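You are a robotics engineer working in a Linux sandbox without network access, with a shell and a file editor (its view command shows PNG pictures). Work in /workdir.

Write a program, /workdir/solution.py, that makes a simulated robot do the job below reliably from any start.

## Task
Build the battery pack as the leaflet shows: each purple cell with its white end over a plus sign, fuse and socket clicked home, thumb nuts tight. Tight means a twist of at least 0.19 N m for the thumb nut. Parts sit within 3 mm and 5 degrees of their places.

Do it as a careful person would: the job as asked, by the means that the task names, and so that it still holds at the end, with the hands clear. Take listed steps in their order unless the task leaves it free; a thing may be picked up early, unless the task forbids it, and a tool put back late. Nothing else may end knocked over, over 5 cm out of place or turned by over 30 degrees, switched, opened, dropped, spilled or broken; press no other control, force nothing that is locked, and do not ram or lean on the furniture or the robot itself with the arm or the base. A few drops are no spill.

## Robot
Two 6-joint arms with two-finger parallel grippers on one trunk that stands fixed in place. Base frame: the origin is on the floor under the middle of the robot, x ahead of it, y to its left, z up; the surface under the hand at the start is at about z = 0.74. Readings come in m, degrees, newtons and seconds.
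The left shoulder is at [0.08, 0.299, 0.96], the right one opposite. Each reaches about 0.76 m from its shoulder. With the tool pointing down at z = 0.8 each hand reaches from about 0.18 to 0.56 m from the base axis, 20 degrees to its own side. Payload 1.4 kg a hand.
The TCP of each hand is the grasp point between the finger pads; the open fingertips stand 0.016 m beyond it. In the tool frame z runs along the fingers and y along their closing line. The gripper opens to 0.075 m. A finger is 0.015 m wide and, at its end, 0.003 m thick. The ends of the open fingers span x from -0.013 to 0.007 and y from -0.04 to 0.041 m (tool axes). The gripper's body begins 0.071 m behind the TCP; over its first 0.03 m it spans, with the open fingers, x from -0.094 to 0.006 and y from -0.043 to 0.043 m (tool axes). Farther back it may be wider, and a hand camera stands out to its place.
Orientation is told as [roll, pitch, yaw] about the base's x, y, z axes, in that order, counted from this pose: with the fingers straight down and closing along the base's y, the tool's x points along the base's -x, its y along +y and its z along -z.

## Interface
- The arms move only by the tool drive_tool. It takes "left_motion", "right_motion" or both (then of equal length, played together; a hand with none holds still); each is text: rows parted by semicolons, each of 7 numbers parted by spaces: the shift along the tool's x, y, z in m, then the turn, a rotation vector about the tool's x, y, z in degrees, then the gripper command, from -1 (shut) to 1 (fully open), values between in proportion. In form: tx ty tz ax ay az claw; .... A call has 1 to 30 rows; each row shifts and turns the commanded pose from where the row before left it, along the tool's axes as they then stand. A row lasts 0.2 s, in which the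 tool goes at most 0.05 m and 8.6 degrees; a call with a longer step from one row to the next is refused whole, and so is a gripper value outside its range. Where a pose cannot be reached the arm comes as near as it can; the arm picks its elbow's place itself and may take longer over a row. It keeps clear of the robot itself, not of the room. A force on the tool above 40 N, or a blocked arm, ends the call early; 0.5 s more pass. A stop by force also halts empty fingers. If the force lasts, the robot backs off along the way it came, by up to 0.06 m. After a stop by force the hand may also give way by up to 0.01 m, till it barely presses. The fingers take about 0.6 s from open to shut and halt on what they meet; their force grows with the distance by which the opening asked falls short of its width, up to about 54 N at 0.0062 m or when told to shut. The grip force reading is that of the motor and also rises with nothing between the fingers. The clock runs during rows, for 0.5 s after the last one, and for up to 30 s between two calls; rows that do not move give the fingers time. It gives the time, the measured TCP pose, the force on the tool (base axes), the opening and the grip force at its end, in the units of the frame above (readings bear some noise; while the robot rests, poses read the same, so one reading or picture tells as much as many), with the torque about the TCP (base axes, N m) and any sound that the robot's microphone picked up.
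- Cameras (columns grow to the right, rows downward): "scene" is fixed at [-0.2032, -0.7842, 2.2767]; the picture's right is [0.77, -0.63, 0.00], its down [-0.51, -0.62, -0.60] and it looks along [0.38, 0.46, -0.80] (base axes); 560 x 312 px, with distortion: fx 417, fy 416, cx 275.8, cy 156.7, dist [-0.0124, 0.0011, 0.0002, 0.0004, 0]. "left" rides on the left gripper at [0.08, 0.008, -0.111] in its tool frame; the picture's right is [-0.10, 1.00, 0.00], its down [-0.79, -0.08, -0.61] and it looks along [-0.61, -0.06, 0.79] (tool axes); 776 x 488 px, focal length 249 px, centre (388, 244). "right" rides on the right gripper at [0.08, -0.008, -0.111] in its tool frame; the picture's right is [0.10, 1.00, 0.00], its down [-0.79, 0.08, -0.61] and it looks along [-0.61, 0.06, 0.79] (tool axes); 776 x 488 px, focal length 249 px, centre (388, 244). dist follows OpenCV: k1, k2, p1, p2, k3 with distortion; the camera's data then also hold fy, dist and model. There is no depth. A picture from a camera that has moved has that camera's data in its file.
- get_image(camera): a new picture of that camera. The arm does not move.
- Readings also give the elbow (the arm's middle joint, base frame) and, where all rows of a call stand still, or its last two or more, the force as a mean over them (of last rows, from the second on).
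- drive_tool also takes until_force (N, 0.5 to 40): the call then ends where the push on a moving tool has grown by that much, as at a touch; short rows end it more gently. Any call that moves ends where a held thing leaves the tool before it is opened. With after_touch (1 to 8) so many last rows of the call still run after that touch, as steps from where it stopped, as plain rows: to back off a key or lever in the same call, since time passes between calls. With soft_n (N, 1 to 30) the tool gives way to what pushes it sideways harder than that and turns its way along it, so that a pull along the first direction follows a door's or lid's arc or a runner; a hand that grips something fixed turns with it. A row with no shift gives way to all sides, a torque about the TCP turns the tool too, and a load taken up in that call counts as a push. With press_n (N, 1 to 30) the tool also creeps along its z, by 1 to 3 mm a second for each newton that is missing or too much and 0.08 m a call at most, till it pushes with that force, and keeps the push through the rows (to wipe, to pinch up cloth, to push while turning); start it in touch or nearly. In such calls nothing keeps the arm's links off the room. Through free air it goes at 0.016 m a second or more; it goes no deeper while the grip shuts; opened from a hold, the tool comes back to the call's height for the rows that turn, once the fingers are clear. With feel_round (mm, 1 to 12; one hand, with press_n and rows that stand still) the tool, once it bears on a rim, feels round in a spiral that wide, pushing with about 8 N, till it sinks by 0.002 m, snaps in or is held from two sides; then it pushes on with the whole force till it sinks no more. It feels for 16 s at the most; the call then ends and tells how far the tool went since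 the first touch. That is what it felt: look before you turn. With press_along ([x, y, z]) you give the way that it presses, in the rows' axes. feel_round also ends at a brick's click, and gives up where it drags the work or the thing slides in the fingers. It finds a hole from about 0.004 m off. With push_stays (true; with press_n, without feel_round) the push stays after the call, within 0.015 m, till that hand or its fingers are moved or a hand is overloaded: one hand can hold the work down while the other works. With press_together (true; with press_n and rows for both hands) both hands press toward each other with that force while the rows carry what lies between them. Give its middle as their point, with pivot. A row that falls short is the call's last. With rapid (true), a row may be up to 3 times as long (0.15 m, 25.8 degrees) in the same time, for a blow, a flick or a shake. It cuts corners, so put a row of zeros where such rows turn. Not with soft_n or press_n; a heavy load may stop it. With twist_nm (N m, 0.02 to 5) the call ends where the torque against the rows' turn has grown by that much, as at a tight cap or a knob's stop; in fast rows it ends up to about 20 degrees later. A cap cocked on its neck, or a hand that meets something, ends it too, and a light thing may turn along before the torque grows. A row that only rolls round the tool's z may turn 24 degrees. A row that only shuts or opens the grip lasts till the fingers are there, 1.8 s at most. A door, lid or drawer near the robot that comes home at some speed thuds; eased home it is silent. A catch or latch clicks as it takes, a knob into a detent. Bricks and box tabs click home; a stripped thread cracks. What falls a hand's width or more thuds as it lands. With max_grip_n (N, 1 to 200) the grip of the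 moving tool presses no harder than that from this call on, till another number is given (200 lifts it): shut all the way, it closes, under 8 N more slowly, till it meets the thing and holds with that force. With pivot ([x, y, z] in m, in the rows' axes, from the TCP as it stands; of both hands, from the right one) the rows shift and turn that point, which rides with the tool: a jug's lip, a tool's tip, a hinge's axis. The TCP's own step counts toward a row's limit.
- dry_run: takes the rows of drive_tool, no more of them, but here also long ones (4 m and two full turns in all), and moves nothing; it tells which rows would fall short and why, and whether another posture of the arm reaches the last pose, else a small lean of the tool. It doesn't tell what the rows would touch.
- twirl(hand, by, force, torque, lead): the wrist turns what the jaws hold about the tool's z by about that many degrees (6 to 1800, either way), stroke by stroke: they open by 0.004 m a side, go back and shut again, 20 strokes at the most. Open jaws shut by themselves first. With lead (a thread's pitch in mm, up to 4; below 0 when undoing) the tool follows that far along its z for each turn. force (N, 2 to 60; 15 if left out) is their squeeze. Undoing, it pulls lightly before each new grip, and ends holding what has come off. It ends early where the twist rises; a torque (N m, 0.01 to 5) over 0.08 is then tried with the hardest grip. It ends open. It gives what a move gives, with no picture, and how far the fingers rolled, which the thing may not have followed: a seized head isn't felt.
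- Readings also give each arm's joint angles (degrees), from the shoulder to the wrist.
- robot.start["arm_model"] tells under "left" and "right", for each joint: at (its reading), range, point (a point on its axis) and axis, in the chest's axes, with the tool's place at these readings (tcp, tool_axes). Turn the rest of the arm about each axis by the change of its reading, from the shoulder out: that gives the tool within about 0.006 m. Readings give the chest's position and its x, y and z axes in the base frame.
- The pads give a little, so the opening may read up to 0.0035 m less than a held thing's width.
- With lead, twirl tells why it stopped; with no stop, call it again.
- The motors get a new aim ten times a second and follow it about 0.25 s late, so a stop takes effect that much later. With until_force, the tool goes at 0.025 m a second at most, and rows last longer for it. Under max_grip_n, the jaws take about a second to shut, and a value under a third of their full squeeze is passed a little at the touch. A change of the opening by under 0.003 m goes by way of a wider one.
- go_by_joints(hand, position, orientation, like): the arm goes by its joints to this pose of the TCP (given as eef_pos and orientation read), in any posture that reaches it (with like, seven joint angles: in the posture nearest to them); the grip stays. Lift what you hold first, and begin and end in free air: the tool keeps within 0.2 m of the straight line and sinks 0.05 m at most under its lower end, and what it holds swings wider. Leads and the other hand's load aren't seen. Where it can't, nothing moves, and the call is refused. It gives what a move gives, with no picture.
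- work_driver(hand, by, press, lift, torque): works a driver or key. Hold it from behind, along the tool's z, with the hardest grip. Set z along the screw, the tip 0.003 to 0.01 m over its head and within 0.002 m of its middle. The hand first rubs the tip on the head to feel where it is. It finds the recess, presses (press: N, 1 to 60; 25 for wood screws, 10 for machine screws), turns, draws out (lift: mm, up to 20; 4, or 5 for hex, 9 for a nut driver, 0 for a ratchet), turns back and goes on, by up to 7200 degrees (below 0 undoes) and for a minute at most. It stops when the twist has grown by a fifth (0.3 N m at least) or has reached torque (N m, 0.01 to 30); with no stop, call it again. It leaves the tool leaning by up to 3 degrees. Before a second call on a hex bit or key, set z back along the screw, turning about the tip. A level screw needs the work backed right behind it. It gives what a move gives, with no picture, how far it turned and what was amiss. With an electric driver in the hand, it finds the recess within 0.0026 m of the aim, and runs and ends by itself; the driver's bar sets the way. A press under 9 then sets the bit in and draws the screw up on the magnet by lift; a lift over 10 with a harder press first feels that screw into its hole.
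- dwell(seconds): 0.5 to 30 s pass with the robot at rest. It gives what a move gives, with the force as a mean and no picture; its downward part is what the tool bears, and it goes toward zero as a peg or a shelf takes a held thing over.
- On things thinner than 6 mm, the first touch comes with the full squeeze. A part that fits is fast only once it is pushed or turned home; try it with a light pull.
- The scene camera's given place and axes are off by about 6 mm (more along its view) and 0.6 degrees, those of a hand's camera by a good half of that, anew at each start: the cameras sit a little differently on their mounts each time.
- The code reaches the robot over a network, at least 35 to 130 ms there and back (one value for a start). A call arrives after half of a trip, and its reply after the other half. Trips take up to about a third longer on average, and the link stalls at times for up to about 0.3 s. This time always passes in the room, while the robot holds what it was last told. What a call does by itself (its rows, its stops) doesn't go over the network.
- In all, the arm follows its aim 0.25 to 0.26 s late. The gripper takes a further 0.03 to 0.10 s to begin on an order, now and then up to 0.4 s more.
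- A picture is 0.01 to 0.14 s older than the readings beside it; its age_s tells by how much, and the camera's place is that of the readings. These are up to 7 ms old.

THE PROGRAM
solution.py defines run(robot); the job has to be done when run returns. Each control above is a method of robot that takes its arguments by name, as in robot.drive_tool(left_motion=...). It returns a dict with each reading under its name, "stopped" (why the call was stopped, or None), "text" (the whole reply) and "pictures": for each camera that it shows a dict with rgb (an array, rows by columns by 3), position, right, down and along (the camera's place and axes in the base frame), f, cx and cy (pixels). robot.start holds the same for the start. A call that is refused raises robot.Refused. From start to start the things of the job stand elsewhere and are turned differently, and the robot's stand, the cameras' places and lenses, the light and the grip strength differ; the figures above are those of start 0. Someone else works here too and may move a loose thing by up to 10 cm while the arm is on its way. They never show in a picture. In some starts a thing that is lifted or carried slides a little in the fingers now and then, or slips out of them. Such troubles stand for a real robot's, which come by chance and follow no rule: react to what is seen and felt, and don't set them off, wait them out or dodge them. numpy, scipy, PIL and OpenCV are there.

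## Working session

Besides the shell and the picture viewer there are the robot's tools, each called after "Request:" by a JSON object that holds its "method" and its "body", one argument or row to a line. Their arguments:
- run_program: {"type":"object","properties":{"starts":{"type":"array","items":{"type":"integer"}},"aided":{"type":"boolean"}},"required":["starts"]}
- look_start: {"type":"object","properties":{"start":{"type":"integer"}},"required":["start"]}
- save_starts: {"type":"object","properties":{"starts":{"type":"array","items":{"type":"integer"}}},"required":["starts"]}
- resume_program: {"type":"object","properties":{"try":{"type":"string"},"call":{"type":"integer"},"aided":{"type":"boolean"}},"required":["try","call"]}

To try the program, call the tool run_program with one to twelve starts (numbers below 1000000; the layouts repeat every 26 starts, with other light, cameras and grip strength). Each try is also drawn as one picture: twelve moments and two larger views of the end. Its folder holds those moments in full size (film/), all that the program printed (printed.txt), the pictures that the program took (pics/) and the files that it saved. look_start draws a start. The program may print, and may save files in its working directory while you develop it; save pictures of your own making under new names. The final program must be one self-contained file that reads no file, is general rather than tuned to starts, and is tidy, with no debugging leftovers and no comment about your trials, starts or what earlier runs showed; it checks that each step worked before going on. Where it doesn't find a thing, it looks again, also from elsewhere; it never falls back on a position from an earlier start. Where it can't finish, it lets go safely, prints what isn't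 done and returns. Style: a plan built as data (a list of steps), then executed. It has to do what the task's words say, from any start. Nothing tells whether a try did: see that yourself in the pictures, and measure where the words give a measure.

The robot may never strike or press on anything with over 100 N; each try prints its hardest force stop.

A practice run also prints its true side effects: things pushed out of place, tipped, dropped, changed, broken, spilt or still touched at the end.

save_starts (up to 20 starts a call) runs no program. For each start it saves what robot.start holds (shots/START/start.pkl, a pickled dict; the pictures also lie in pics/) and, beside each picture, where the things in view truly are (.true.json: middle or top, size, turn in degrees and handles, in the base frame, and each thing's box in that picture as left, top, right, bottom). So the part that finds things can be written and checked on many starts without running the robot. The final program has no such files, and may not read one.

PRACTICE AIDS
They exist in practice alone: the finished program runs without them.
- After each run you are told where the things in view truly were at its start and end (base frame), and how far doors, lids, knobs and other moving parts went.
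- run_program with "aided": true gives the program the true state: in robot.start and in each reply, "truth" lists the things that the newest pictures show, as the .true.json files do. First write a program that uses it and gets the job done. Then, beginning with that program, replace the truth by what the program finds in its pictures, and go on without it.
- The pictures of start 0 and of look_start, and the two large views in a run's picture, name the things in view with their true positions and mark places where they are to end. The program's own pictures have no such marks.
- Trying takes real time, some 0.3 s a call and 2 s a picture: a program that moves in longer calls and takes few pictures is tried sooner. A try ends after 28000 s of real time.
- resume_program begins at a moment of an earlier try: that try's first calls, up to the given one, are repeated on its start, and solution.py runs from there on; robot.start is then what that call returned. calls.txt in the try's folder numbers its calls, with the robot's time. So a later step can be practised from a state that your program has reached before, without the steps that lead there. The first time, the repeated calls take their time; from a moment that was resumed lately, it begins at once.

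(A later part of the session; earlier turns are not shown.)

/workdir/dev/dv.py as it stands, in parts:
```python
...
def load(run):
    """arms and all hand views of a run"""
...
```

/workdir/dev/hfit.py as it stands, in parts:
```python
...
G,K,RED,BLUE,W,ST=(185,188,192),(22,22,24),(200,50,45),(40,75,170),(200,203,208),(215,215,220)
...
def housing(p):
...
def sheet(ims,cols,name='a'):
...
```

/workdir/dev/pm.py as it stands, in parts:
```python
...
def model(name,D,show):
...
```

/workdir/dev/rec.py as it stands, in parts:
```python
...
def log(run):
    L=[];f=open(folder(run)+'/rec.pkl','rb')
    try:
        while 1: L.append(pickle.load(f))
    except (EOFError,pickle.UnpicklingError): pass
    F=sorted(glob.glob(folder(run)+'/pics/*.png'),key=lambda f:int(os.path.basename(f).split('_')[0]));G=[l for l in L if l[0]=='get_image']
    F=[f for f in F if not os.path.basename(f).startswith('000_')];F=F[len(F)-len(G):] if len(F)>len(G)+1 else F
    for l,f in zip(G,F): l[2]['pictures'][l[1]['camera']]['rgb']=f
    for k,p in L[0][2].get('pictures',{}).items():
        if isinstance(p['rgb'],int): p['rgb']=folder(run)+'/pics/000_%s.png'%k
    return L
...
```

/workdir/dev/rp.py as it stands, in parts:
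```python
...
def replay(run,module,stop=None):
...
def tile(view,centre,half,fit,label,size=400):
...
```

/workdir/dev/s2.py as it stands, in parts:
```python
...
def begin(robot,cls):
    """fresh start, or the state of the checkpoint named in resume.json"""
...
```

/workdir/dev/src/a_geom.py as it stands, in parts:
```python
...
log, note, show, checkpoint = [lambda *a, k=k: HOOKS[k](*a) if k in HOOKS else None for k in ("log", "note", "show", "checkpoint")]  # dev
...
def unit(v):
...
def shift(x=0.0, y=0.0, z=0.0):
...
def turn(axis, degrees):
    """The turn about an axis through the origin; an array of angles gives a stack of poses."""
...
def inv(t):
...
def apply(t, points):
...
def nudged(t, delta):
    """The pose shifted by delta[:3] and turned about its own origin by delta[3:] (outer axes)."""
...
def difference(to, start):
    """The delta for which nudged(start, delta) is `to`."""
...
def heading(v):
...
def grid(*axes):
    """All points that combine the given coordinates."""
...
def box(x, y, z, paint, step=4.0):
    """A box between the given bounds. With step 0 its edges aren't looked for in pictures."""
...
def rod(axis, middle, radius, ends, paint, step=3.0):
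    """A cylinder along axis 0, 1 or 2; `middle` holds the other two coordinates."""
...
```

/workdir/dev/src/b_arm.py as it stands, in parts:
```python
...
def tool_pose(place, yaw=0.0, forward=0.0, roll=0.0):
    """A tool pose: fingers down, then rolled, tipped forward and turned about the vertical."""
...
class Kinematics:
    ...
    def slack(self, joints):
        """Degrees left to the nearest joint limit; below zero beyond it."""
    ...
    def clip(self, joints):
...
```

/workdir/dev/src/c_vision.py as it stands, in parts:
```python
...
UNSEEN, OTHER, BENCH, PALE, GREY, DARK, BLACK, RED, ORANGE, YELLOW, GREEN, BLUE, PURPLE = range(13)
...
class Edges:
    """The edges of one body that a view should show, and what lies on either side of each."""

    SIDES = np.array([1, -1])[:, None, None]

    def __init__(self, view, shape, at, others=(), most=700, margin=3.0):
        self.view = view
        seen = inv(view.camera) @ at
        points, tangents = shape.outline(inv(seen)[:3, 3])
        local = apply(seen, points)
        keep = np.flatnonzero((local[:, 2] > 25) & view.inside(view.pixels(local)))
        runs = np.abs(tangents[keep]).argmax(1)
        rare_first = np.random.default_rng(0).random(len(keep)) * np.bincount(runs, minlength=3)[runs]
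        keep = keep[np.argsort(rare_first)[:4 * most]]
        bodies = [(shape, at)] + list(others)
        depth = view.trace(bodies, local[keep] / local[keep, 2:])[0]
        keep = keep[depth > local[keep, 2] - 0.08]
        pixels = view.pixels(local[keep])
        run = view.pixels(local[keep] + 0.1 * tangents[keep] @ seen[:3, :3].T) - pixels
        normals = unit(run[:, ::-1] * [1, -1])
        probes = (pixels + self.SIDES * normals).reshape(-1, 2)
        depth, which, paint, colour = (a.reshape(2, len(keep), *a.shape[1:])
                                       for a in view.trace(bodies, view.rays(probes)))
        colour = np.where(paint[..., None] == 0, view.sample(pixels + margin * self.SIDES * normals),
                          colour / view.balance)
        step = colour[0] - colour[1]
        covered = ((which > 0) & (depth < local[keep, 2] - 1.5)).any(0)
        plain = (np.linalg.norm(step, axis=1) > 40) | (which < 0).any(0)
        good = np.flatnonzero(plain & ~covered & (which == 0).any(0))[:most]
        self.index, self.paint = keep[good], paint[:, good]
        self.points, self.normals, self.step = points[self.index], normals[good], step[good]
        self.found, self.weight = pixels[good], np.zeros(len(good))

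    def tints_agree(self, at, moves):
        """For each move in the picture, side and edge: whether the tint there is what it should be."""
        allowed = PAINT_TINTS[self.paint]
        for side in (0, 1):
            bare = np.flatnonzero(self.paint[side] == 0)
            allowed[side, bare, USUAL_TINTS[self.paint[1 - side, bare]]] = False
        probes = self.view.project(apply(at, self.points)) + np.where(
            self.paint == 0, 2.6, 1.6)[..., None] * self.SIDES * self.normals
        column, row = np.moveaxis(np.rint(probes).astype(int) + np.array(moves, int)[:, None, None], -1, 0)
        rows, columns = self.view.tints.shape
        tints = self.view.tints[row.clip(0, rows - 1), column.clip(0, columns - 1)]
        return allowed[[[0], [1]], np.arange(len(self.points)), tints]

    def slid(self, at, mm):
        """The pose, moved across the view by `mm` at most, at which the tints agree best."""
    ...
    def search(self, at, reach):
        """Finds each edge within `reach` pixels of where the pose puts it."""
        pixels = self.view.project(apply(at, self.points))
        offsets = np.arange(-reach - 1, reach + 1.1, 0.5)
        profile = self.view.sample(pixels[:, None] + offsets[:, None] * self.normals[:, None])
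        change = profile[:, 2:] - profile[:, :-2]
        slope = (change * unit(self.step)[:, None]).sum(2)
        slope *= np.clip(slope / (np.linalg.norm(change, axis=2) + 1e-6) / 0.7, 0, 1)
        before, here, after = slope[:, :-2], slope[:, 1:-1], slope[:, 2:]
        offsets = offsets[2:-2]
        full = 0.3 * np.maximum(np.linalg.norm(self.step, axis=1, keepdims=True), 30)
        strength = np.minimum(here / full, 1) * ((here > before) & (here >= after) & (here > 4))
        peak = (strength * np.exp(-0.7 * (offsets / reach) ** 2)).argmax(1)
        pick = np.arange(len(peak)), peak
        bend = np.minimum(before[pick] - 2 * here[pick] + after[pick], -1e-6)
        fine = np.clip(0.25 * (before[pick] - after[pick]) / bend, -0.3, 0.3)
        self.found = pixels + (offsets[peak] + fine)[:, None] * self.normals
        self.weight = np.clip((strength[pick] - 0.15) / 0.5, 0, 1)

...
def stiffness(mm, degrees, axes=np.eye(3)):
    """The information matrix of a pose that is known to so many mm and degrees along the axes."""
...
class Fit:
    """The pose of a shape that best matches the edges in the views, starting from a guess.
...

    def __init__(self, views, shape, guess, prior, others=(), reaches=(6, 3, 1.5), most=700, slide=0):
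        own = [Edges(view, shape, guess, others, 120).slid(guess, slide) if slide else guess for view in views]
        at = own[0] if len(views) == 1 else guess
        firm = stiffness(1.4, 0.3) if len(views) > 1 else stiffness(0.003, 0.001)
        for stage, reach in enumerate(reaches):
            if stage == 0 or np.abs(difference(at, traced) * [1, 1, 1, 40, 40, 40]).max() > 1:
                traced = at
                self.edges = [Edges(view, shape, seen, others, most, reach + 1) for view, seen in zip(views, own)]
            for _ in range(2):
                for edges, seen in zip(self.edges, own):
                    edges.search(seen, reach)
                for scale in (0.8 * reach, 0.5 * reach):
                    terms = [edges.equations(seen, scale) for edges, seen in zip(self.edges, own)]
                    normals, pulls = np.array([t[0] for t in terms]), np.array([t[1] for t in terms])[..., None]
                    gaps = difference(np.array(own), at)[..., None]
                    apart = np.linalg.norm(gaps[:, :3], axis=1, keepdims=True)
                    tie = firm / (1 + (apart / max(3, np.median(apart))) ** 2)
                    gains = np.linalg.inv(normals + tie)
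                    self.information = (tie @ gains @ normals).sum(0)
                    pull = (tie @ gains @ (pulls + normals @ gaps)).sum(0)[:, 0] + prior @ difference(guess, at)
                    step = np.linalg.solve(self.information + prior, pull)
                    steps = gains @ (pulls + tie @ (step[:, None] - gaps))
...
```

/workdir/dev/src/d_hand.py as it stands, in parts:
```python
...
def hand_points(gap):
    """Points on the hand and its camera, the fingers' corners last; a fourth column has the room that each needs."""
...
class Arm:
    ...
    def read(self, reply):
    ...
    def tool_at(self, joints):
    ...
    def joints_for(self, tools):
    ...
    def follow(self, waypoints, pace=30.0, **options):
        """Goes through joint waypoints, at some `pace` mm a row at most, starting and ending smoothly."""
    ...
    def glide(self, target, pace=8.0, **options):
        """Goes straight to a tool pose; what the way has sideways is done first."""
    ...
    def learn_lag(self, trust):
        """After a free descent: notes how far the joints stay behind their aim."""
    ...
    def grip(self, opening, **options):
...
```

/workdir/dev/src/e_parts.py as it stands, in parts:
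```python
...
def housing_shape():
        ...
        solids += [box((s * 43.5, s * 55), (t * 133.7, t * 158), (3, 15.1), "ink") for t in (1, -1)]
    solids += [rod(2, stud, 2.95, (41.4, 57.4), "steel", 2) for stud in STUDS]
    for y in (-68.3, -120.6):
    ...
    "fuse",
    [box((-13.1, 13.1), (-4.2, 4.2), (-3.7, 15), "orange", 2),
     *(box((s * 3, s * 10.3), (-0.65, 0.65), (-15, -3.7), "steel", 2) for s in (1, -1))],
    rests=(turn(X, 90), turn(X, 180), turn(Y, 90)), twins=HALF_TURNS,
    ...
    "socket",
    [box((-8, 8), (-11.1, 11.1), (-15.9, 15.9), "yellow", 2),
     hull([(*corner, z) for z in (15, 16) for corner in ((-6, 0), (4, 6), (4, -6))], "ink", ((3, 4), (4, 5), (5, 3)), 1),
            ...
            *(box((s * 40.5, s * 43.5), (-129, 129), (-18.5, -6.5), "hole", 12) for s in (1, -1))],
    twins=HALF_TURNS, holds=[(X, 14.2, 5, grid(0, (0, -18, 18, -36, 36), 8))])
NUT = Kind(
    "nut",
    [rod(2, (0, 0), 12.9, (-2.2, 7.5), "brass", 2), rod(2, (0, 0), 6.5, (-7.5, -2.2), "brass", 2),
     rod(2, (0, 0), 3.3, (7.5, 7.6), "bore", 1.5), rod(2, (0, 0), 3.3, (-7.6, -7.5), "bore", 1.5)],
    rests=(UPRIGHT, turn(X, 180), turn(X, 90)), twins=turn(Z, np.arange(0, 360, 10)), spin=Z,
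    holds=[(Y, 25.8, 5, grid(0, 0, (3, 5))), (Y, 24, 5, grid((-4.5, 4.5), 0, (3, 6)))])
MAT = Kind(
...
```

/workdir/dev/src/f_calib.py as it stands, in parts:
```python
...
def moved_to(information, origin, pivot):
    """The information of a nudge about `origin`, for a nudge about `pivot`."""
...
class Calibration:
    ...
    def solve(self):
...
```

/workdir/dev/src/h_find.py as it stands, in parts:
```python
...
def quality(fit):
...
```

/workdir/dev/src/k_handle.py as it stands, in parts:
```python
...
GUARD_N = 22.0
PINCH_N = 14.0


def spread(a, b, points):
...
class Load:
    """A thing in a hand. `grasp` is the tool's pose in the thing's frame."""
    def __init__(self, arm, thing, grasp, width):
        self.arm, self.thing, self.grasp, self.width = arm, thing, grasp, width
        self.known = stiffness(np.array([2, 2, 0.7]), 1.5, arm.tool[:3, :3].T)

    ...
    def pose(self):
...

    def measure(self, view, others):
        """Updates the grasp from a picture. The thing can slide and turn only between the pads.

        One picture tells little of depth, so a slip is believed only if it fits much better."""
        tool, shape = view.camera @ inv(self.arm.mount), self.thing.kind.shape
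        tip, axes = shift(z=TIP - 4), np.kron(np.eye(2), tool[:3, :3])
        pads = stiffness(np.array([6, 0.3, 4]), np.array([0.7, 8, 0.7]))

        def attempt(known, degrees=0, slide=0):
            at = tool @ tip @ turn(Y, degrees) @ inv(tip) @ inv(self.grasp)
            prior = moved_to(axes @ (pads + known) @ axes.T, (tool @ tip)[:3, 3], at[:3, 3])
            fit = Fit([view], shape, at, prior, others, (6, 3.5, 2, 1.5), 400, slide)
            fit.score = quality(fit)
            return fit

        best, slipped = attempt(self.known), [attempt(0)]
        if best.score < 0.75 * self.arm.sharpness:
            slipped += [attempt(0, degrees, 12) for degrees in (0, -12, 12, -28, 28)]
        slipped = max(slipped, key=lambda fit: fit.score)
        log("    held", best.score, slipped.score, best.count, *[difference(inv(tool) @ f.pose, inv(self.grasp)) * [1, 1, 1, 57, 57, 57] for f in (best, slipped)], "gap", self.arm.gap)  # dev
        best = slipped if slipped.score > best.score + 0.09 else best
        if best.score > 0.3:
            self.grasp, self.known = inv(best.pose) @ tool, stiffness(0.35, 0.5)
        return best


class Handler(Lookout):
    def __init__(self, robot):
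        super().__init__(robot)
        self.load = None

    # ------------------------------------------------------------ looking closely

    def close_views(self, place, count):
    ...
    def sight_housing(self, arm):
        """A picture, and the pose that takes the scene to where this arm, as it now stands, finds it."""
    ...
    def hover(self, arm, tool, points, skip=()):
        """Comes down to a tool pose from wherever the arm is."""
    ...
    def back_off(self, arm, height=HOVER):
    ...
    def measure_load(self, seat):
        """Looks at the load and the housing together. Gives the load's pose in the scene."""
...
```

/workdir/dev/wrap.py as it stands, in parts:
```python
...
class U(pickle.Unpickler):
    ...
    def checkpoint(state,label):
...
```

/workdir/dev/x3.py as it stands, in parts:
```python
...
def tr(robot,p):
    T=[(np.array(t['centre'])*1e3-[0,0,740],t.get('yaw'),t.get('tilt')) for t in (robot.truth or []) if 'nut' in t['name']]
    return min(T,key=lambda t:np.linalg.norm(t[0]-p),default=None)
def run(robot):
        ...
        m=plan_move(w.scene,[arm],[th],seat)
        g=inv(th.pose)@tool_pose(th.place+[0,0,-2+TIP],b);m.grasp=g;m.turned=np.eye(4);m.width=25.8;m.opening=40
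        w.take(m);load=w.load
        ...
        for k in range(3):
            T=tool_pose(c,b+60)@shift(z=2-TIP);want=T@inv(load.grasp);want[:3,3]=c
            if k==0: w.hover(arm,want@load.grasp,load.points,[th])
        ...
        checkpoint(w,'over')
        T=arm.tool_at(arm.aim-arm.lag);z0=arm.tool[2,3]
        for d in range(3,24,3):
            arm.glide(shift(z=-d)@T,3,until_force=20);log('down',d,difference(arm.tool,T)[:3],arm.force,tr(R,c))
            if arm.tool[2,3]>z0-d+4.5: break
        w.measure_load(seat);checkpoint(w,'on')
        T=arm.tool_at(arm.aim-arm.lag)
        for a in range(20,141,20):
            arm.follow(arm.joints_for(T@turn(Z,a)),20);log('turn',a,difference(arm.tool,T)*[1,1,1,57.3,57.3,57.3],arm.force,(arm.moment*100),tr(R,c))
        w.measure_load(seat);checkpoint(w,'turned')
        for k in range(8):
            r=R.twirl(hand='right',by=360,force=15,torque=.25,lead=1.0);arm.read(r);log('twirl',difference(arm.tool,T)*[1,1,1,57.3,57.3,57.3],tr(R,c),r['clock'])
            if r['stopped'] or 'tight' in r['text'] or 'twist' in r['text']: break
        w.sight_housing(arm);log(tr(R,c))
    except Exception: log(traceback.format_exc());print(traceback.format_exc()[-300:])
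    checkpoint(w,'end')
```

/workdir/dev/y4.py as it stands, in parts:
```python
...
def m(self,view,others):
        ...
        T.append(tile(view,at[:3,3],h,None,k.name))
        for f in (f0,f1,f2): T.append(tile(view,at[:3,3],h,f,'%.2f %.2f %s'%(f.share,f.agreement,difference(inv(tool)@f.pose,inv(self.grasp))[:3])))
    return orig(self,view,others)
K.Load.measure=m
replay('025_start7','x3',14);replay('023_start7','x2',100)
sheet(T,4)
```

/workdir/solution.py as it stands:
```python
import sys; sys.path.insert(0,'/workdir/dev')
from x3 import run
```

```bash
cd /workdir; ls runs/025_start7/pics | head -30; grep get_image runs/025_start7/calls.txt | tail -9; ls runs/018_start7/pics | head -12;  grep get_image runs/018_start7/calls.txt | head -4; cat runs/025_start7/pics/$(ls runs/025_start7/pics | grep json | tail -1) | head -c 600
```

```text
387_right.json
387_right.png
390_right.json
390_right.png
398_right.json
398_right.png
401_right.json
401_right.png
404_right.json
404_right.png
412_right.json
412_right.png
420_right.json
420_right.png
423_right.json
423_right.png
337 652.5 s get_image
341 657.5 s get_image
344 664.3 s get_image
352 677.5 s get_image
355 682.3 s get_image
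358 686.4 s get_image
365 697.2 s get_image
373 711.8 s get_image
375 751.0 s get_image
000_left.json
000_left.png
000_right.json
000_right.png
000_scene.json
000_scene.png
002_left.json
002_left.png
005_left.json
005_left.png
007_left.json
007_left.png
2 3.3 s get_image
4 5.5 s get_image
6 8.2 s get_image
8 10.4 s get_image
{"position": [0.4494, -0.3525, 0.9255], "right": [-0.9976, -0.0311, -0.0608], "down": [-0.062, 0.7853, 0.6159], "along": [0.0286, 0.6182, -0.7855], "f": 249.2, "cx": 388.0, "cy": 244.0, "age_s": 0.036}
```

```bash
cd /workdir/dev; export OMP_NUM_THREADS=1 OPENBLAS_NUM_THREADS=1; sed -i 's/F=F\[len(F)-len(G):\] if len(F)>len(G)+1 else F/F=F[len(F)-len(G):] if len(F)>len(G) else F/' rec.py; python y4.py
```

```text
(no output)
```

View /workdir/v/a.png

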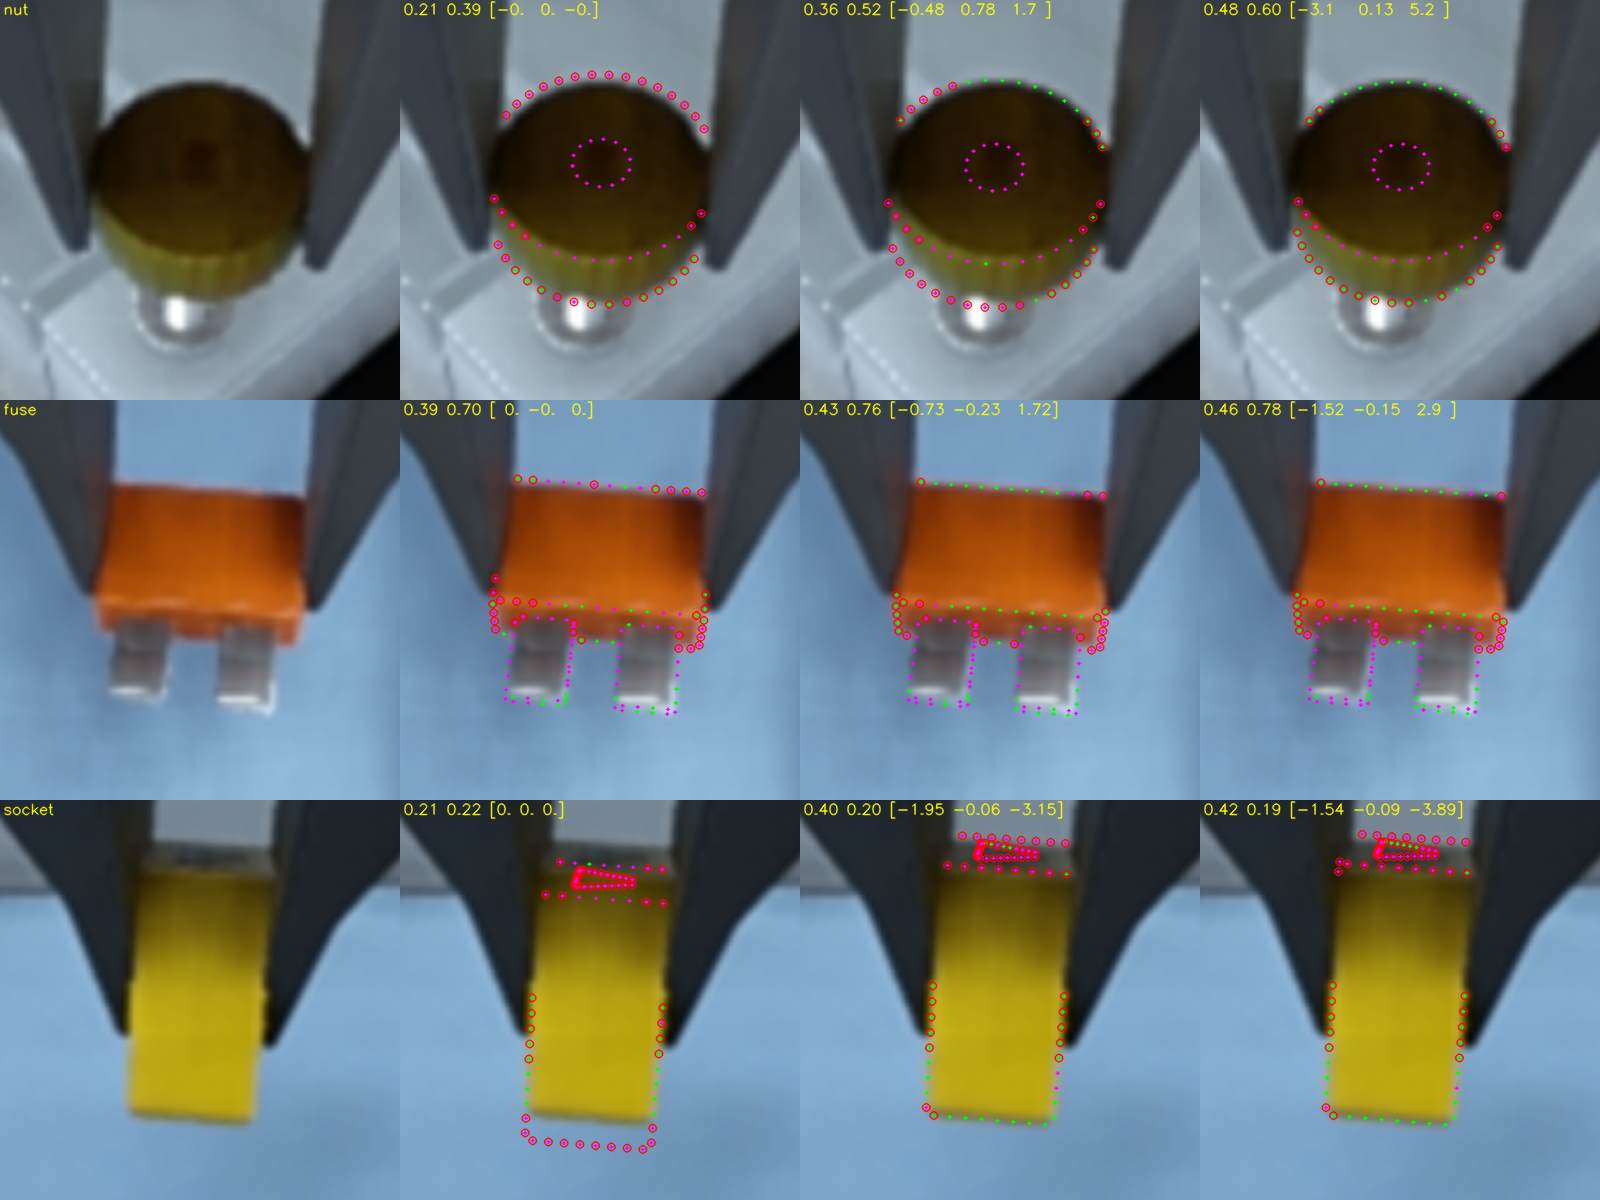

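```bash
cd /workdir/dev; export OMP_NUM_THREADS=1 OPENBLAS_NUM_THREADS=1; python - <<'E'
import re
def sub(f,a,b,n=1):
    s=open(f).read();assert s.count(a)>=1,(f,a);open(f,'w').write(s.replace(a,b) if n==0 else s.replace(a,b,n))
c='src/c_vision.py'
sub(c,'''    """The edges of one body that a view should show, and what lies on either side of each."""
''','''    """The edges of one body that a view should show, and what lies on either side of each.

    Of a body in the hand's shade, any face may be the darker one."""
''')
sub(c,"most=700, margin=3.0):\n        self.view = view","most=700, margin=3.0, shaded=False):\n        self.view, self.shaded = view, shaded")
sub(c,'''        for side in (0, 1):
            bare''','''        allowed[..., [OTHER, DARK, BLACK]] |= self.shaded
        for side in (0, 1):
            bare''')
sub(c,"self.paint == 0, 2.6, 1.6)","self.paint == 0, 2.6, 1.6 + 0.7 * self.shaded)")
sub(c,'''        slope *= np.clip(''','''        if self.shaded:
            slope = np.where((self.paint[0] == self.paint[1])[:, None], np.abs(slope), slope)
        slope *= np.clip(''')
sub(c,'''reaches=(6, 3, 1.5), most=700, slide=0):
        own = [Edges(view, shape, guess, others, 120).slid(guess, slide) if slide else guess for view in views]''','''reaches=(6, 3, 1.5), most=700, slide=0, shaded=False):
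        own = [Edges(view, shape, guess, others, 120).slid(guess, slide) if slide else guess for view in views]''')
sub(c,"self.edges = [Edges(view, shape, seen, others, most, reach + 1) for view, seen in zip(views, own)]","self.edges = [Edges(view, shape, seen, others, most, reach + 1, shaded)\n                              for view, seen in zip(views, own)]")
e='src/e_parts.py'
sub(e,"rod(2, (0, 0), 12.9, (-2.2, 7.5), \"brass\", 2)","rod(2, (0, 0), 12.4, (-2.2, 7.5), \"brass\", 2)")
sub(e,"rod(2, (0, 0), 3.3, (7.5, 7.6), \"bore\", 1.5), rod(2, (0, 0), 3.3, (-7.6, -7.5), \"bore\", 1.5)],","rod(2, (0, 0), 3.1, (7.5, 7.6), \"bore\", 2), rod(2, (0, 0), 3.1, (-7.6, -7.5), \"bore\", 2)],")
sub(e,"holds=[(Y, 25.8, 5, grid(0, 0, (3, 5))), (Y, 24, 5,","holds=[(Y, 25.5, 5, grid(0, 0, (3, 5))), (Y, 24, 5,")
sub(e,"2.95, (41.4, 57.4)","2.95, (41.4, 59)")
sub(e,"box((-13.1, 13.1), (-4.2, 4.2), (-3.7, 15)","box((-12.9, 12.9), (-4.2, 4.2), (-3.7, 14.8)")
sub(e,"(-0.65, 0.65), (-15, -3.7)","(-0.65, 0.65), (-14.8, -3.7)")
sub(e,"box((-8, 8), (-11.1, 11.1), (-15.9, 15.9)","box((-7.9, 7.9), (-11, 11), (-15.9, 15.9)")
sub(e,"holds=[(X, 14.2, 5,","holds=[(X, 16.5, 5,")
k='src/k_handle.py'
s=open(k).read()
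a=s.index('    def measure(self, view, others):');b=s.index('class Handler')
s=s[:a]+'''    def measure(self, view, others):
        """Updates the grasp from a picture. The thing can slide and turn only between the pads.

        One picture tells little of depth and of that turn, so it needs a much better fit to be believed in these."""
        tool, shape = view.camera @ inv(self.arm.mount), self.thing.kind.shape
        tip, axes = shift(z=TIP - 4), np.kron(np.eye(2), tool[:3, :3])

        def about_tip(information, at):
            return moved_to(axes @ information @ axes.T, (tool @ tip)[:3, 3], at[:3, 3])

        def attempt(degrees, doubt, slide):
            at = tool @ tip @ turn(Y, degrees) @ inv(tip) @ inv(self.grasp)
            pads = stiffness(np.array([4, 0.4, 4]), np.array([0.7, doubt, 0.7]))
            fit = Fit([view], shape, at, about_tip(pads, at), others, (6, 3.5, 2, 1.5), 400, slide, shaded=True)
            fit.score, change = quality(fit), difference(inv(tool) @ fit.pose, inv(self.grasp))
            fit.merit = fit.score - 0.1 * (doubt > 2) - 0.2 * abs(change[4]) - 0.005 * np.linalg.norm(change[:3])
            return fit

        fits = [attempt(0, 1, 0), attempt(0, 1, 9), attempt(0, 8, 0)]
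        if max(fit.score for fit in fits) < 0.75 * self.arm.sharpness:
            fits += [attempt(degrees, 8, 12) for degrees in (-12, 12, -28, 28)]
        best = max(fits, key=lambda fit: fit.merit)
        before = self.grasp  # dev
        if best.score > 0.35:
            known = self.known if best in fits[:2] else stiffness(np.array([3, 0.4, 3]), np.array([0.7, 25, 0.7]))
            at, sight = tool @ inv(self.grasp), np.r_[unit(best.pose[:3, 3] - view.camera[:3, 3]), 0, 0, 0]
            seen = np.linalg.inv(np.linalg.inv(best.information + stiffness(30, 30)) + DEPTH_DOUBT ** 2 * np.outer(sight, sight))
            self.grasp = inv(nudged(at, np.linalg.solve(seen + about_tip(known, at), seen @ difference(best.pose, at)))) @ tool
        log("    held", np.round([f.score for f in fits], 2).tolist(), fits.index(best), best.count, *[difference(p, inv(before)) * [1, 1, 1, 57, 57, 57] for p in (inv(tool) @ best.pose, inv(self.grasp))], "gap", self.arm.gap)  # dev
        return best


'''+s[b:]
s=s.replace("self.known = stiffness(np.array([2, 2, 0.7]), 1.5, arm.tool[:3, :3].T)","self.known = stiffness(np.array([2, 2, 1.3]), 1, arm.tool[:3, :3].T) + stiffness(np.array([50, 0.4, 50]), 50)")
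s=s.replace("PINCH_N = 14.0\n","PINCH_N = 14.0\nDEPTH_DOUBT = 4.0\n")
open(k,'w').write(s)
E
cat > y5.py <<'E'
from rp import *
import k_handle as K
from k_handle import *
from hfit import sheet
# in-hand fits on recorded pictures, with the grasp as the planner had it
T=[];orig=K.Load.measure
def m(self,view,others):
    k=self.thing.kind;f=orig(self,view,others)
    if len(T)<12 and not getattr(self,'shown',0): self.shown=1;T.append(tile(view,f.pose[:3,3],12+k.size.max()*.45,f,'%.2f %.2f'%(f.share,f.agreement)))
    return f
K.Load.measure=m
replay('025_start7','x3',30);os.system('grep held /tmp/rp/log.txt');replay('023_start7','x2',84);os.system('grep held /tmp/rp/log.txt')
sheet(T,4)
E
python y5.py
```

```text
352     held [0.67, 0.68, 0.67] 1 59 [-2.12  0.01  3.95  0.    0.32  0.  ] [ 0.13 -0.08  0.54 -0.03  0.19  0.  ] gap 24.90
357     held [0.67, 0.68, 0.67] 1 59 [-1.98  0.08  3.07  0.01  0.32 -0.  ] [-0.17 -0.    0.34 -0.    0.18  0.  ] gap 24.70
362     held [0.62, 0.62, 0.62] 1 67 [-1.73  0.09  2.68  0.    0.27 -0.  ] [-0.15  0.01  0.29  0.    0.15 -0.  ] gap 25.10
369     held [0.66, 0.66, 0.66] 1 59 [-1.78  0.07  2.62  0.03  0.16 -0.  ] [-0.21 -0.    0.26  0.    0.12  0.  ] gap 24.70
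104     held [0.64, 0.64, 0.66] 0 95 [-1.72 -0.07  3.36 -0.04 -0.4  -0.01] [ 0.08 -0.13  0.41  0.01 -0.02 -0.07] gap 24.80
```

```bash
cd /workdir/dev; export OMP_NUM_THREADS=1 OPENBLAS_NUM_THREADS=1; cat > ed.py <<'E'
def sub(f,a,b,n=1):
    f=f if '.' in f else __import__('glob').glob('/workdir/dev/src/%s_*.py'%f)[0]
    s=open(f).read();assert s.count(a)>=1,(f,a);open(f,'w').write(s.replace(a,b) if n==0 else s.replace(a,b,n))
def between(f,a,b,new):
    f=f if '.' in f else __import__('glob').glob('/workdir/dev/src/%s_*.py'%f)[0]
    s=open(f).read();i=s.index(a);j=s.index(b,i) if b else len(s);open(f,'w').write(s[:i]+new+s[j:])
E
python - <<'E'
from ed import *
sub('k',"self.arm, self.thing, self.grasp, self.width = arm, thing, grasp, width","self.arm, self.thing, self.grasp, self.taken, self.width = arm, thing, grasp, grasp, width")
sub('k',"at, sight = tool @ inv(self.grasp), np.r_","at, sight = tool @ inv(self.taken), np.r_")
sub('k','''seen @ difference(best.pose, at)))) @ tool
''','''seen @ difference(best.pose, at)))) @ tool
            self.taken = self.taken if best in fits[:2] else self.grasp
''')
between('x3.py',"        T=arm.tool_at(arm.aim-arm.lag);z0","    except Exception",'''        T=arm.tool_at(arm.aim-arm.lag);z0=arm.tool[2,3]
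        for d in (4,7,9):
            arm.glide(shift(z=-d)@T,3,until_force=20);log('down',d,difference(arm.tool,T)[:3],arm.force,tr(R,c))
        t=R.last['clock']
        r=R.drive_tool(right_motion='0 0 0 0 0 0 -1',press_n=6,feel_round=4);arm.read(r);log('felt',difference(arm.tool,T)*[1,1,1,57.3,57.3,57.3],arm.force,tr(R,c),r['clock']-t)
        w.measure_load(seat);checkpoint(w,'on');log(tr(R,c))
        for k in range(12):
            r=R.twirl(hand='right',by=360,force=15,torque=.25,lead=1.0);arm.read(r);log('twirl',difference(arm.tool,T)*[1,1,1,57.3,57.3,57.3],tr(R,c),r['clock'])
            if r['stopped'] and 'turned' not in r['stopped']: break
        w.sight_housing(arm);log(tr(R,c))
''')
sub('x3.py',"m.width=25.8","m.width=25.5")
sub('x3.py',"want=T@inv(load.grasp);want[:3,3]=c","want=T@inv(load.grasp);want[:3,3]=c")
sub('x3.py',"key=lambda t:np.linalg.norm(t[0]-p),default=None)","key=lambda t:-t[0][2],default=None)")
E
```

```text
(no output)
```

Request:
{"method": "resume_program", "body": {
  "try": "023_start7",
  "call": 341,
  "aided": true
}}

```text
start 7: the program ran to its end; ended at 938 s after 30 calls; force stops 0; side effects: none; picture: runs/026_start7/film.png
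truly, at the start (base frame, m): battery cell middle [0.408, 0.227, 0.753], turned 89.0 degrees; battery cell middle [0.382, 0.186, 0.753], turned -92.0 degrees; battery cell middle [0.38, 0.144, 0.753], turned -92.0 degrees; battery cell middle [0.379, 0.102, 0.753], turned -92.0 degrees; battery cell middle [0.214, 0.241, 0.749], turned -167.0 degrees; battery cell middle [0.302, 0.188, 0.753], turned -92.0 degrees; battery cell middle [0.3, 0.146, 0.753], turned -92.0 degrees; battery cell middle [0.299, 0.104, 0.753], turned -92.0 degrees; contact plate middle [0.493, 0.174, 0.761], turned -100.0 degrees; contact plate middle [0.537, 0.167, 0.761], turned -100.0 degrees; control board middle [0.575, -0.526, 0.75], turned 125.0 degrees; hold-down bar middle [0.274, -0.416, 0.747], turned 81.0 degrees; pack lid middle [0.332, -0.112, 0.759], turned -90.0 degrees; fuse middle [0.475, -0.486, 0.75], turned 95.0 degrees; output socket middle [0.61, -0.609, 0.756], turned -57.0 degrees; thumb nut middle [0.44, -0.316, 0.748], turned 19.0 degrees
truly, at the end (base frame, m): battery cell middle [0.408, 0.227, 0.753], turned 89.0 degrees; battery cell middle [0.382, 0.186, 0.753], turned -92.0 degrees; battery cell middle [0.38, 0.144, 0.753], turned -92.0 degrees; battery cell middle [0.379, 0.102, 0.753], turned -92.0 degrees; battery cell middle [0.214, 0.241, 0.749], turned -167.0 degrees; battery cell middle [0.302, 0.188, 0.753], turned -92.0 degrees; battery cell middle [0.3, 0.146, 0.753], turned -92.0 degrees; battery cell middle [0.299, 0.104, 0.753], turned -92.0 degrees; contact plate middle [0.493, 0.174, 0.761], turned -100.0 degrees; contact plate middle [0.537, 0.167, 0.761], turned -100.0 degrees; control board middle [0.576, -0.533, 0.75], turned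 126.0 degrees; hold-down bar middle [0.274, -0.416, 0.747], turned 81.0 degrees; pack lid middle [0.469, -0.133, 0.791], turned -90.0 degrees; fuse middle [0.446, -0.207, 0.767], turned 90.0 degrees; output socket middle [0.58, -0.425, 0.751], turned -29.0 degrees; thumb nut middle [0.44, -0.316, 0.748], turned 19.0 degrees
```

```bash
cd /workdir/dev; export OMP_NUM_THREADS=1 OPENBLAS_NUM_THREADS=1; tail -n +5 ../runs/026_start7/log.txt | cut -c1-420
```

```text
344     hover 0.84 77 [-1.3 -1.   0.8 -0.   0.  15.4]
346     settle 0.63 0.34
347     down [-0.8 -0.5 -0.4 -0.   0.1 -0.3] [-0.5  0.   1.6]
348     gap 24.90 of 25.50
352     housing 0.42 603 5 err [ 0.5  1.4 -1.3  0.2  0.   0.4]
352     held [0.64, 0.66, 0.66] 1 62 [-2.1  0.   3.5 -0.   0.3  0. ] [-0.1 -0.1  0.4 -0.   0.2  0. ] gap 24.90
352 now [-0.5 -1.9 -0.8] (array([ 440., -316.,    8.]), 19.0, 4)
354     settle 0.49 0.51
355     housing 0.44 571 5 err [ 0.5  1.5 -1.9  0.3 -0.5  0.3]
355     held [0.65, 0.66, 0.67] 1 62 [-2.   0.1  3.2 -0.   0.3 -0. ] [ 0.   0.   0.  -0.   0.1 -0. ] gap 24.90
355 now [-0.3 -0.5  1.1] (array([ 440., -316.,    8.]), 19.0, 4)
357     settle 1.55 1.22
359     settle 0.63 0.10
360     housing 0.42 582 5 err [-0.   0.9 -1.8  0.3 -0.5  0.2]
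360     held [0.66, 0.67, 0.66] 1 61 [-2.   0.1  3.1 -0.   0.3 -0. ] [ 0.  0. -0. -0.  0. -0.] gap 24.90
360 now [ 1.   0.5 -0.2] (array([ 442., -275.,   75.]), -18.0, 1)
360 ===== over t 23 cpu 3
361 down 4 [ 0.8  0.2 -4.6] [-0.3 -0.2  0.6] (array([ 442., -275.,   71.]), -18.0, 1)
362 down 7 [ 0.1 -0.6 -6. ] [-0.4 -0.4  5.5] (array([ 442., -275.,   69.]), -18.0, 1)
363 down 9 [-0.1 -0.9 -6.3] [0.9 0.7 8.2] (array([ 442., -275.,   69.]), -18.0, 1)
364     TEXT stopped in row 1 (right hand): it sank and bears again, or is held from two sides; the commanded pose is now the measured one | ['the right tool went since the first touch: [-0.0008, -0.0007, -0.008]', 'stopped in row 1 (right hand): it sank and bears again, or is held from two sides; the commanded pose is now the measured one']
364 felt [ -0.9  -2.2 -13.7  -0.2   0.2   0. ] [-0.6  0.7  4. ] (array([ 441., -276.,   61.]), -18.0, 0) 4.30
365     housing 0.43 542 5 err [ 0.7 -0.1 -1.2  0.3 -0.2  0. ]
365     held [0.71, 0.71, 0.72] 0 61 [-1.9  0.1  3.  -0.   0.4 -0. ] [ 0. -0. -0.  0.  0. -0.] gap 24.90
365 ===== on t 33 cpu 4
365 (array([ 441., -276.,   61.]), -18.0, 0)
366     TEXT None | ['fingers rolled: 360.0', 'strokes: 4']
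366 twirl [  4.5   2.8 -10.8  -0.6   0.3   7.4] (array([ 441., -276.,   60.]), -10.0, 0) 728.90
367     TEXT None | ['fingers rolled: 360.0', 'strokes: 4']
367 twirl [ 6.1  3.2 -6.4 -1.  -0.  14.1] (array([ 441., -276.,   59.]), 2.0, 0) 759.30
368     TEXT None | ['fingers rolled: 360.0', 'strokes: 7']
368 twirl [ 4.4  0.2 -7.4 -0.7  0.4 -0.1] (array([ 441., -276.,   58.]), 1.0, 0) 825.40
369     TEXT None | ['fingers rolled: 360.0', 'strokes: 7']
369 twirl [ -0.3  -0.4  -8.3  -0.   -0.5 -56.7] (array([ 441., -276.,   57.]), -13.0, 0) 883.90
370     TEXT the grip shut on nothing | ['fingers rolled: 274.0', 'strokes: 4', 'stopped: the grip shut on nothing']
370 twirl [11.4  2.5 -7.7 -1.2 -1.5 -3. ] (array([ 441., -276.,   57.]), 105.0, 0) 938.00
371     housing 0.43 700 5 err [ 0.5 -0.3 -1.7  0.3 -0.1  0. ]
371 (array([ 440., -316.,    8.]), 19.0, 4)
371 ===== end t 198 cpu 5
```

```bash
cd /workdir/dev; export OMP_NUM_THREADS=1 OPENBLAS_NUM_THREADS=1; python rs.py 026_start7 _on; cat > x4.py <<'E'
from s2 import *
def tr(robot):
    T=[(np.array(t['centre'])*1e3-[0,0,740],t.get('yaw'),t.get('tilt')) for t in (robot.truth or []) if 'nut' in t['name']]
    return min(T,key=lambda t:-t[0][2],default=None)
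D=[1,1,1,57.3,57.3,57.3]
def run(robot):
    w=begin(robot,Handler);R=w.arms[0].robot
    try:
        arm=w.arms[1];arm.aim=arm.joints;c=w.load.pose[:3,3].copy();log('c',c,apply(arm.error@w.housing.pose,(*STUDS[3],53.5)));w.load=None
        arm.grip(44);tilt=30
        yaws=heading(c-arm.model.foot)+np.arange(120,-121,-5)
        def tools(c,yaws): return np.array([tool_pose(c+2.6*Z,y,tilt)@shift(z=5-2-TIP) for y in yaws])
        yaws=yaws[arm.model.slack(arm.joints_for(tools(c,yaws)))>6];log('yaws',yaws[0],yaws[-1])
        w.back_off(arm);w.hover(arm,shift(z=20)@tools(c,yaws)[0],hand_points(44));arm.glide(tools(c,yaws)[0])
        total=0
        def M(): return round(float(arm.moment[2]+np.cross(arm.tool[:3,3]-c,arm.force)[2]/1000),3)
        for k in range(16):
            T=tools(c-Z*min(total/360,5),yaws);J=arm.joints_for(T)
            if k: arm.follow(J[::-1][np.linalg.norm(J[::-1]-arm.joints,axis=1).argmin():],36)
            log('start',difference(arm.tool,T[0])*D,M());arm.learn_lag(.7)
            arm.grip(0,max_grip_n=15);log(' shut',arm.gap,R.last['right_finger_force'],difference(arm.tool,T[0])*D,arm.force,M())
            ok=arm.follow(J,36,twist_nm=.15);i=np.linalg.norm(J-arm.joints,axis=1).argmin();total+=5*i
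            log(' end',5*i,total,arm.gap,difference(arm.tool,T[i])*D,arm.force,M(),tr(R),R.last['clock'])
            if not ok and total>1200: break
            arm.grip(44)
            if k==8: checkpoint(w,'eight')
        checkpoint(w,'snug')
        arm.grip(44);arm.follow(J[::-1][np.linalg.norm(J[::-1]-arm.joints,axis=1).argmin():],36);i=0
        for n in (8,15,25,40,200):
            arm.grip(0,max_grip_n=n)
            for _ in range(6):
                i+=1;arm.follow(J[min(i,len(J)-1)],12);log(n,i,R.last['right_finger_force'],difference(arm.tool,T[min(i,len(J)-1)])*D,arm.force,M(),tr(R))
        arm.grip(44);w.back_off(arm)
    except Exception: log(traceback.format_exc());print(traceback.format_exc()[-300:])
    checkpoint(w,'end')
E
sed -i 's/from x3/from x4/' ../solution.py
```

```text
365_on 
```

Request:
{"method": "resume_program", "body": {
  "try": "026_start7",
  "call": 365,
  "aided": true
}}

```text
start 7: the program ran to its end; ended at 984 s after 94 calls; force stops 0; side effects: none; picture: runs/027_start7/film.png
truly, at the start (base frame, m): battery cell middle [0.408, 0.227, 0.753], turned 89.0 degrees; battery cell middle [0.382, 0.186, 0.753], turned -92.0 degrees; battery cell middle [0.38, 0.144, 0.753], turned -92.0 degrees; battery cell middle [0.379, 0.102, 0.753], turned -92.0 degrees; battery cell middle [0.214, 0.241, 0.749], turned -167.0 degrees; battery cell middle [0.302, 0.188, 0.753], turned -92.0 degrees; battery cell middle [0.3, 0.146, 0.753], turned -92.0 degrees; battery cell middle [0.299, 0.104, 0.753], turned -92.0 degrees; contact plate middle [0.493, 0.174, 0.761], turned -100.0 degrees; contact plate middle [0.537, 0.167, 0.761], turned -100.0 degrees; control board middle [0.575, -0.526,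 0.75], turned 125.0 degrees; hold-down bar middle [0.274, -0.416, 0.747], turned 81.0 degrees; pack lid middle [0.332, -0.112, 0.759], turned -90.0 degrees; fuse middle [0.475, -0.486, 0.75], turned 95.0 degrees; output socket middle [0.61, -0.609, 0.756], turned -57.0 degrees; thumb nut middle [0.44, -0.316, 0.748], turned 19.0 degrees
truly, at the end (base frame, m): battery cell middle [0.408, 0.227, 0.753], turned 89.0 degrees; battery cell middle [0.382, 0.186, 0.753], turned -92.0 degrees; battery cell middle [0.38, 0.144, 0.753], turned -92.0 degrees; battery cell middle [0.379, 0.102, 0.753], turned -92.0 degrees; battery cell middle [0.214, 0.241, 0.749], turned -167.0 degrees; battery cell middle [0.302, 0.188, 0.753], turned -92.0 degrees; battery cell middle [0.3, 0.146, 0.753], turned -92.0 degrees; contact plate middle [0.493, 0.174, 0.761], turned -100.0 degrees; contact plate middle [0.537, 0.167, 0.761], turned -100.0 degrees; control board middle [0.576, -0.533, 0.75], turned 126.0 degrees; hold-down bar middle [0.274, -0.416, 0.747], turned 81.0 degrees; pack lid middle [0.468, -0.132, 0.791], turned -90.0 degrees; fuse middle [0.446, -0.207, 0.767], turned 90.0 degrees; output socket middle [0.58, -0.425, 0.751], turned -29.0 degrees; thumb nut middle [0.44, -0.316, 0.748], turned 19.0 degrees; thumb nut middle [0.441, -0.276, 0.795], turned -57.0 degrees
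```

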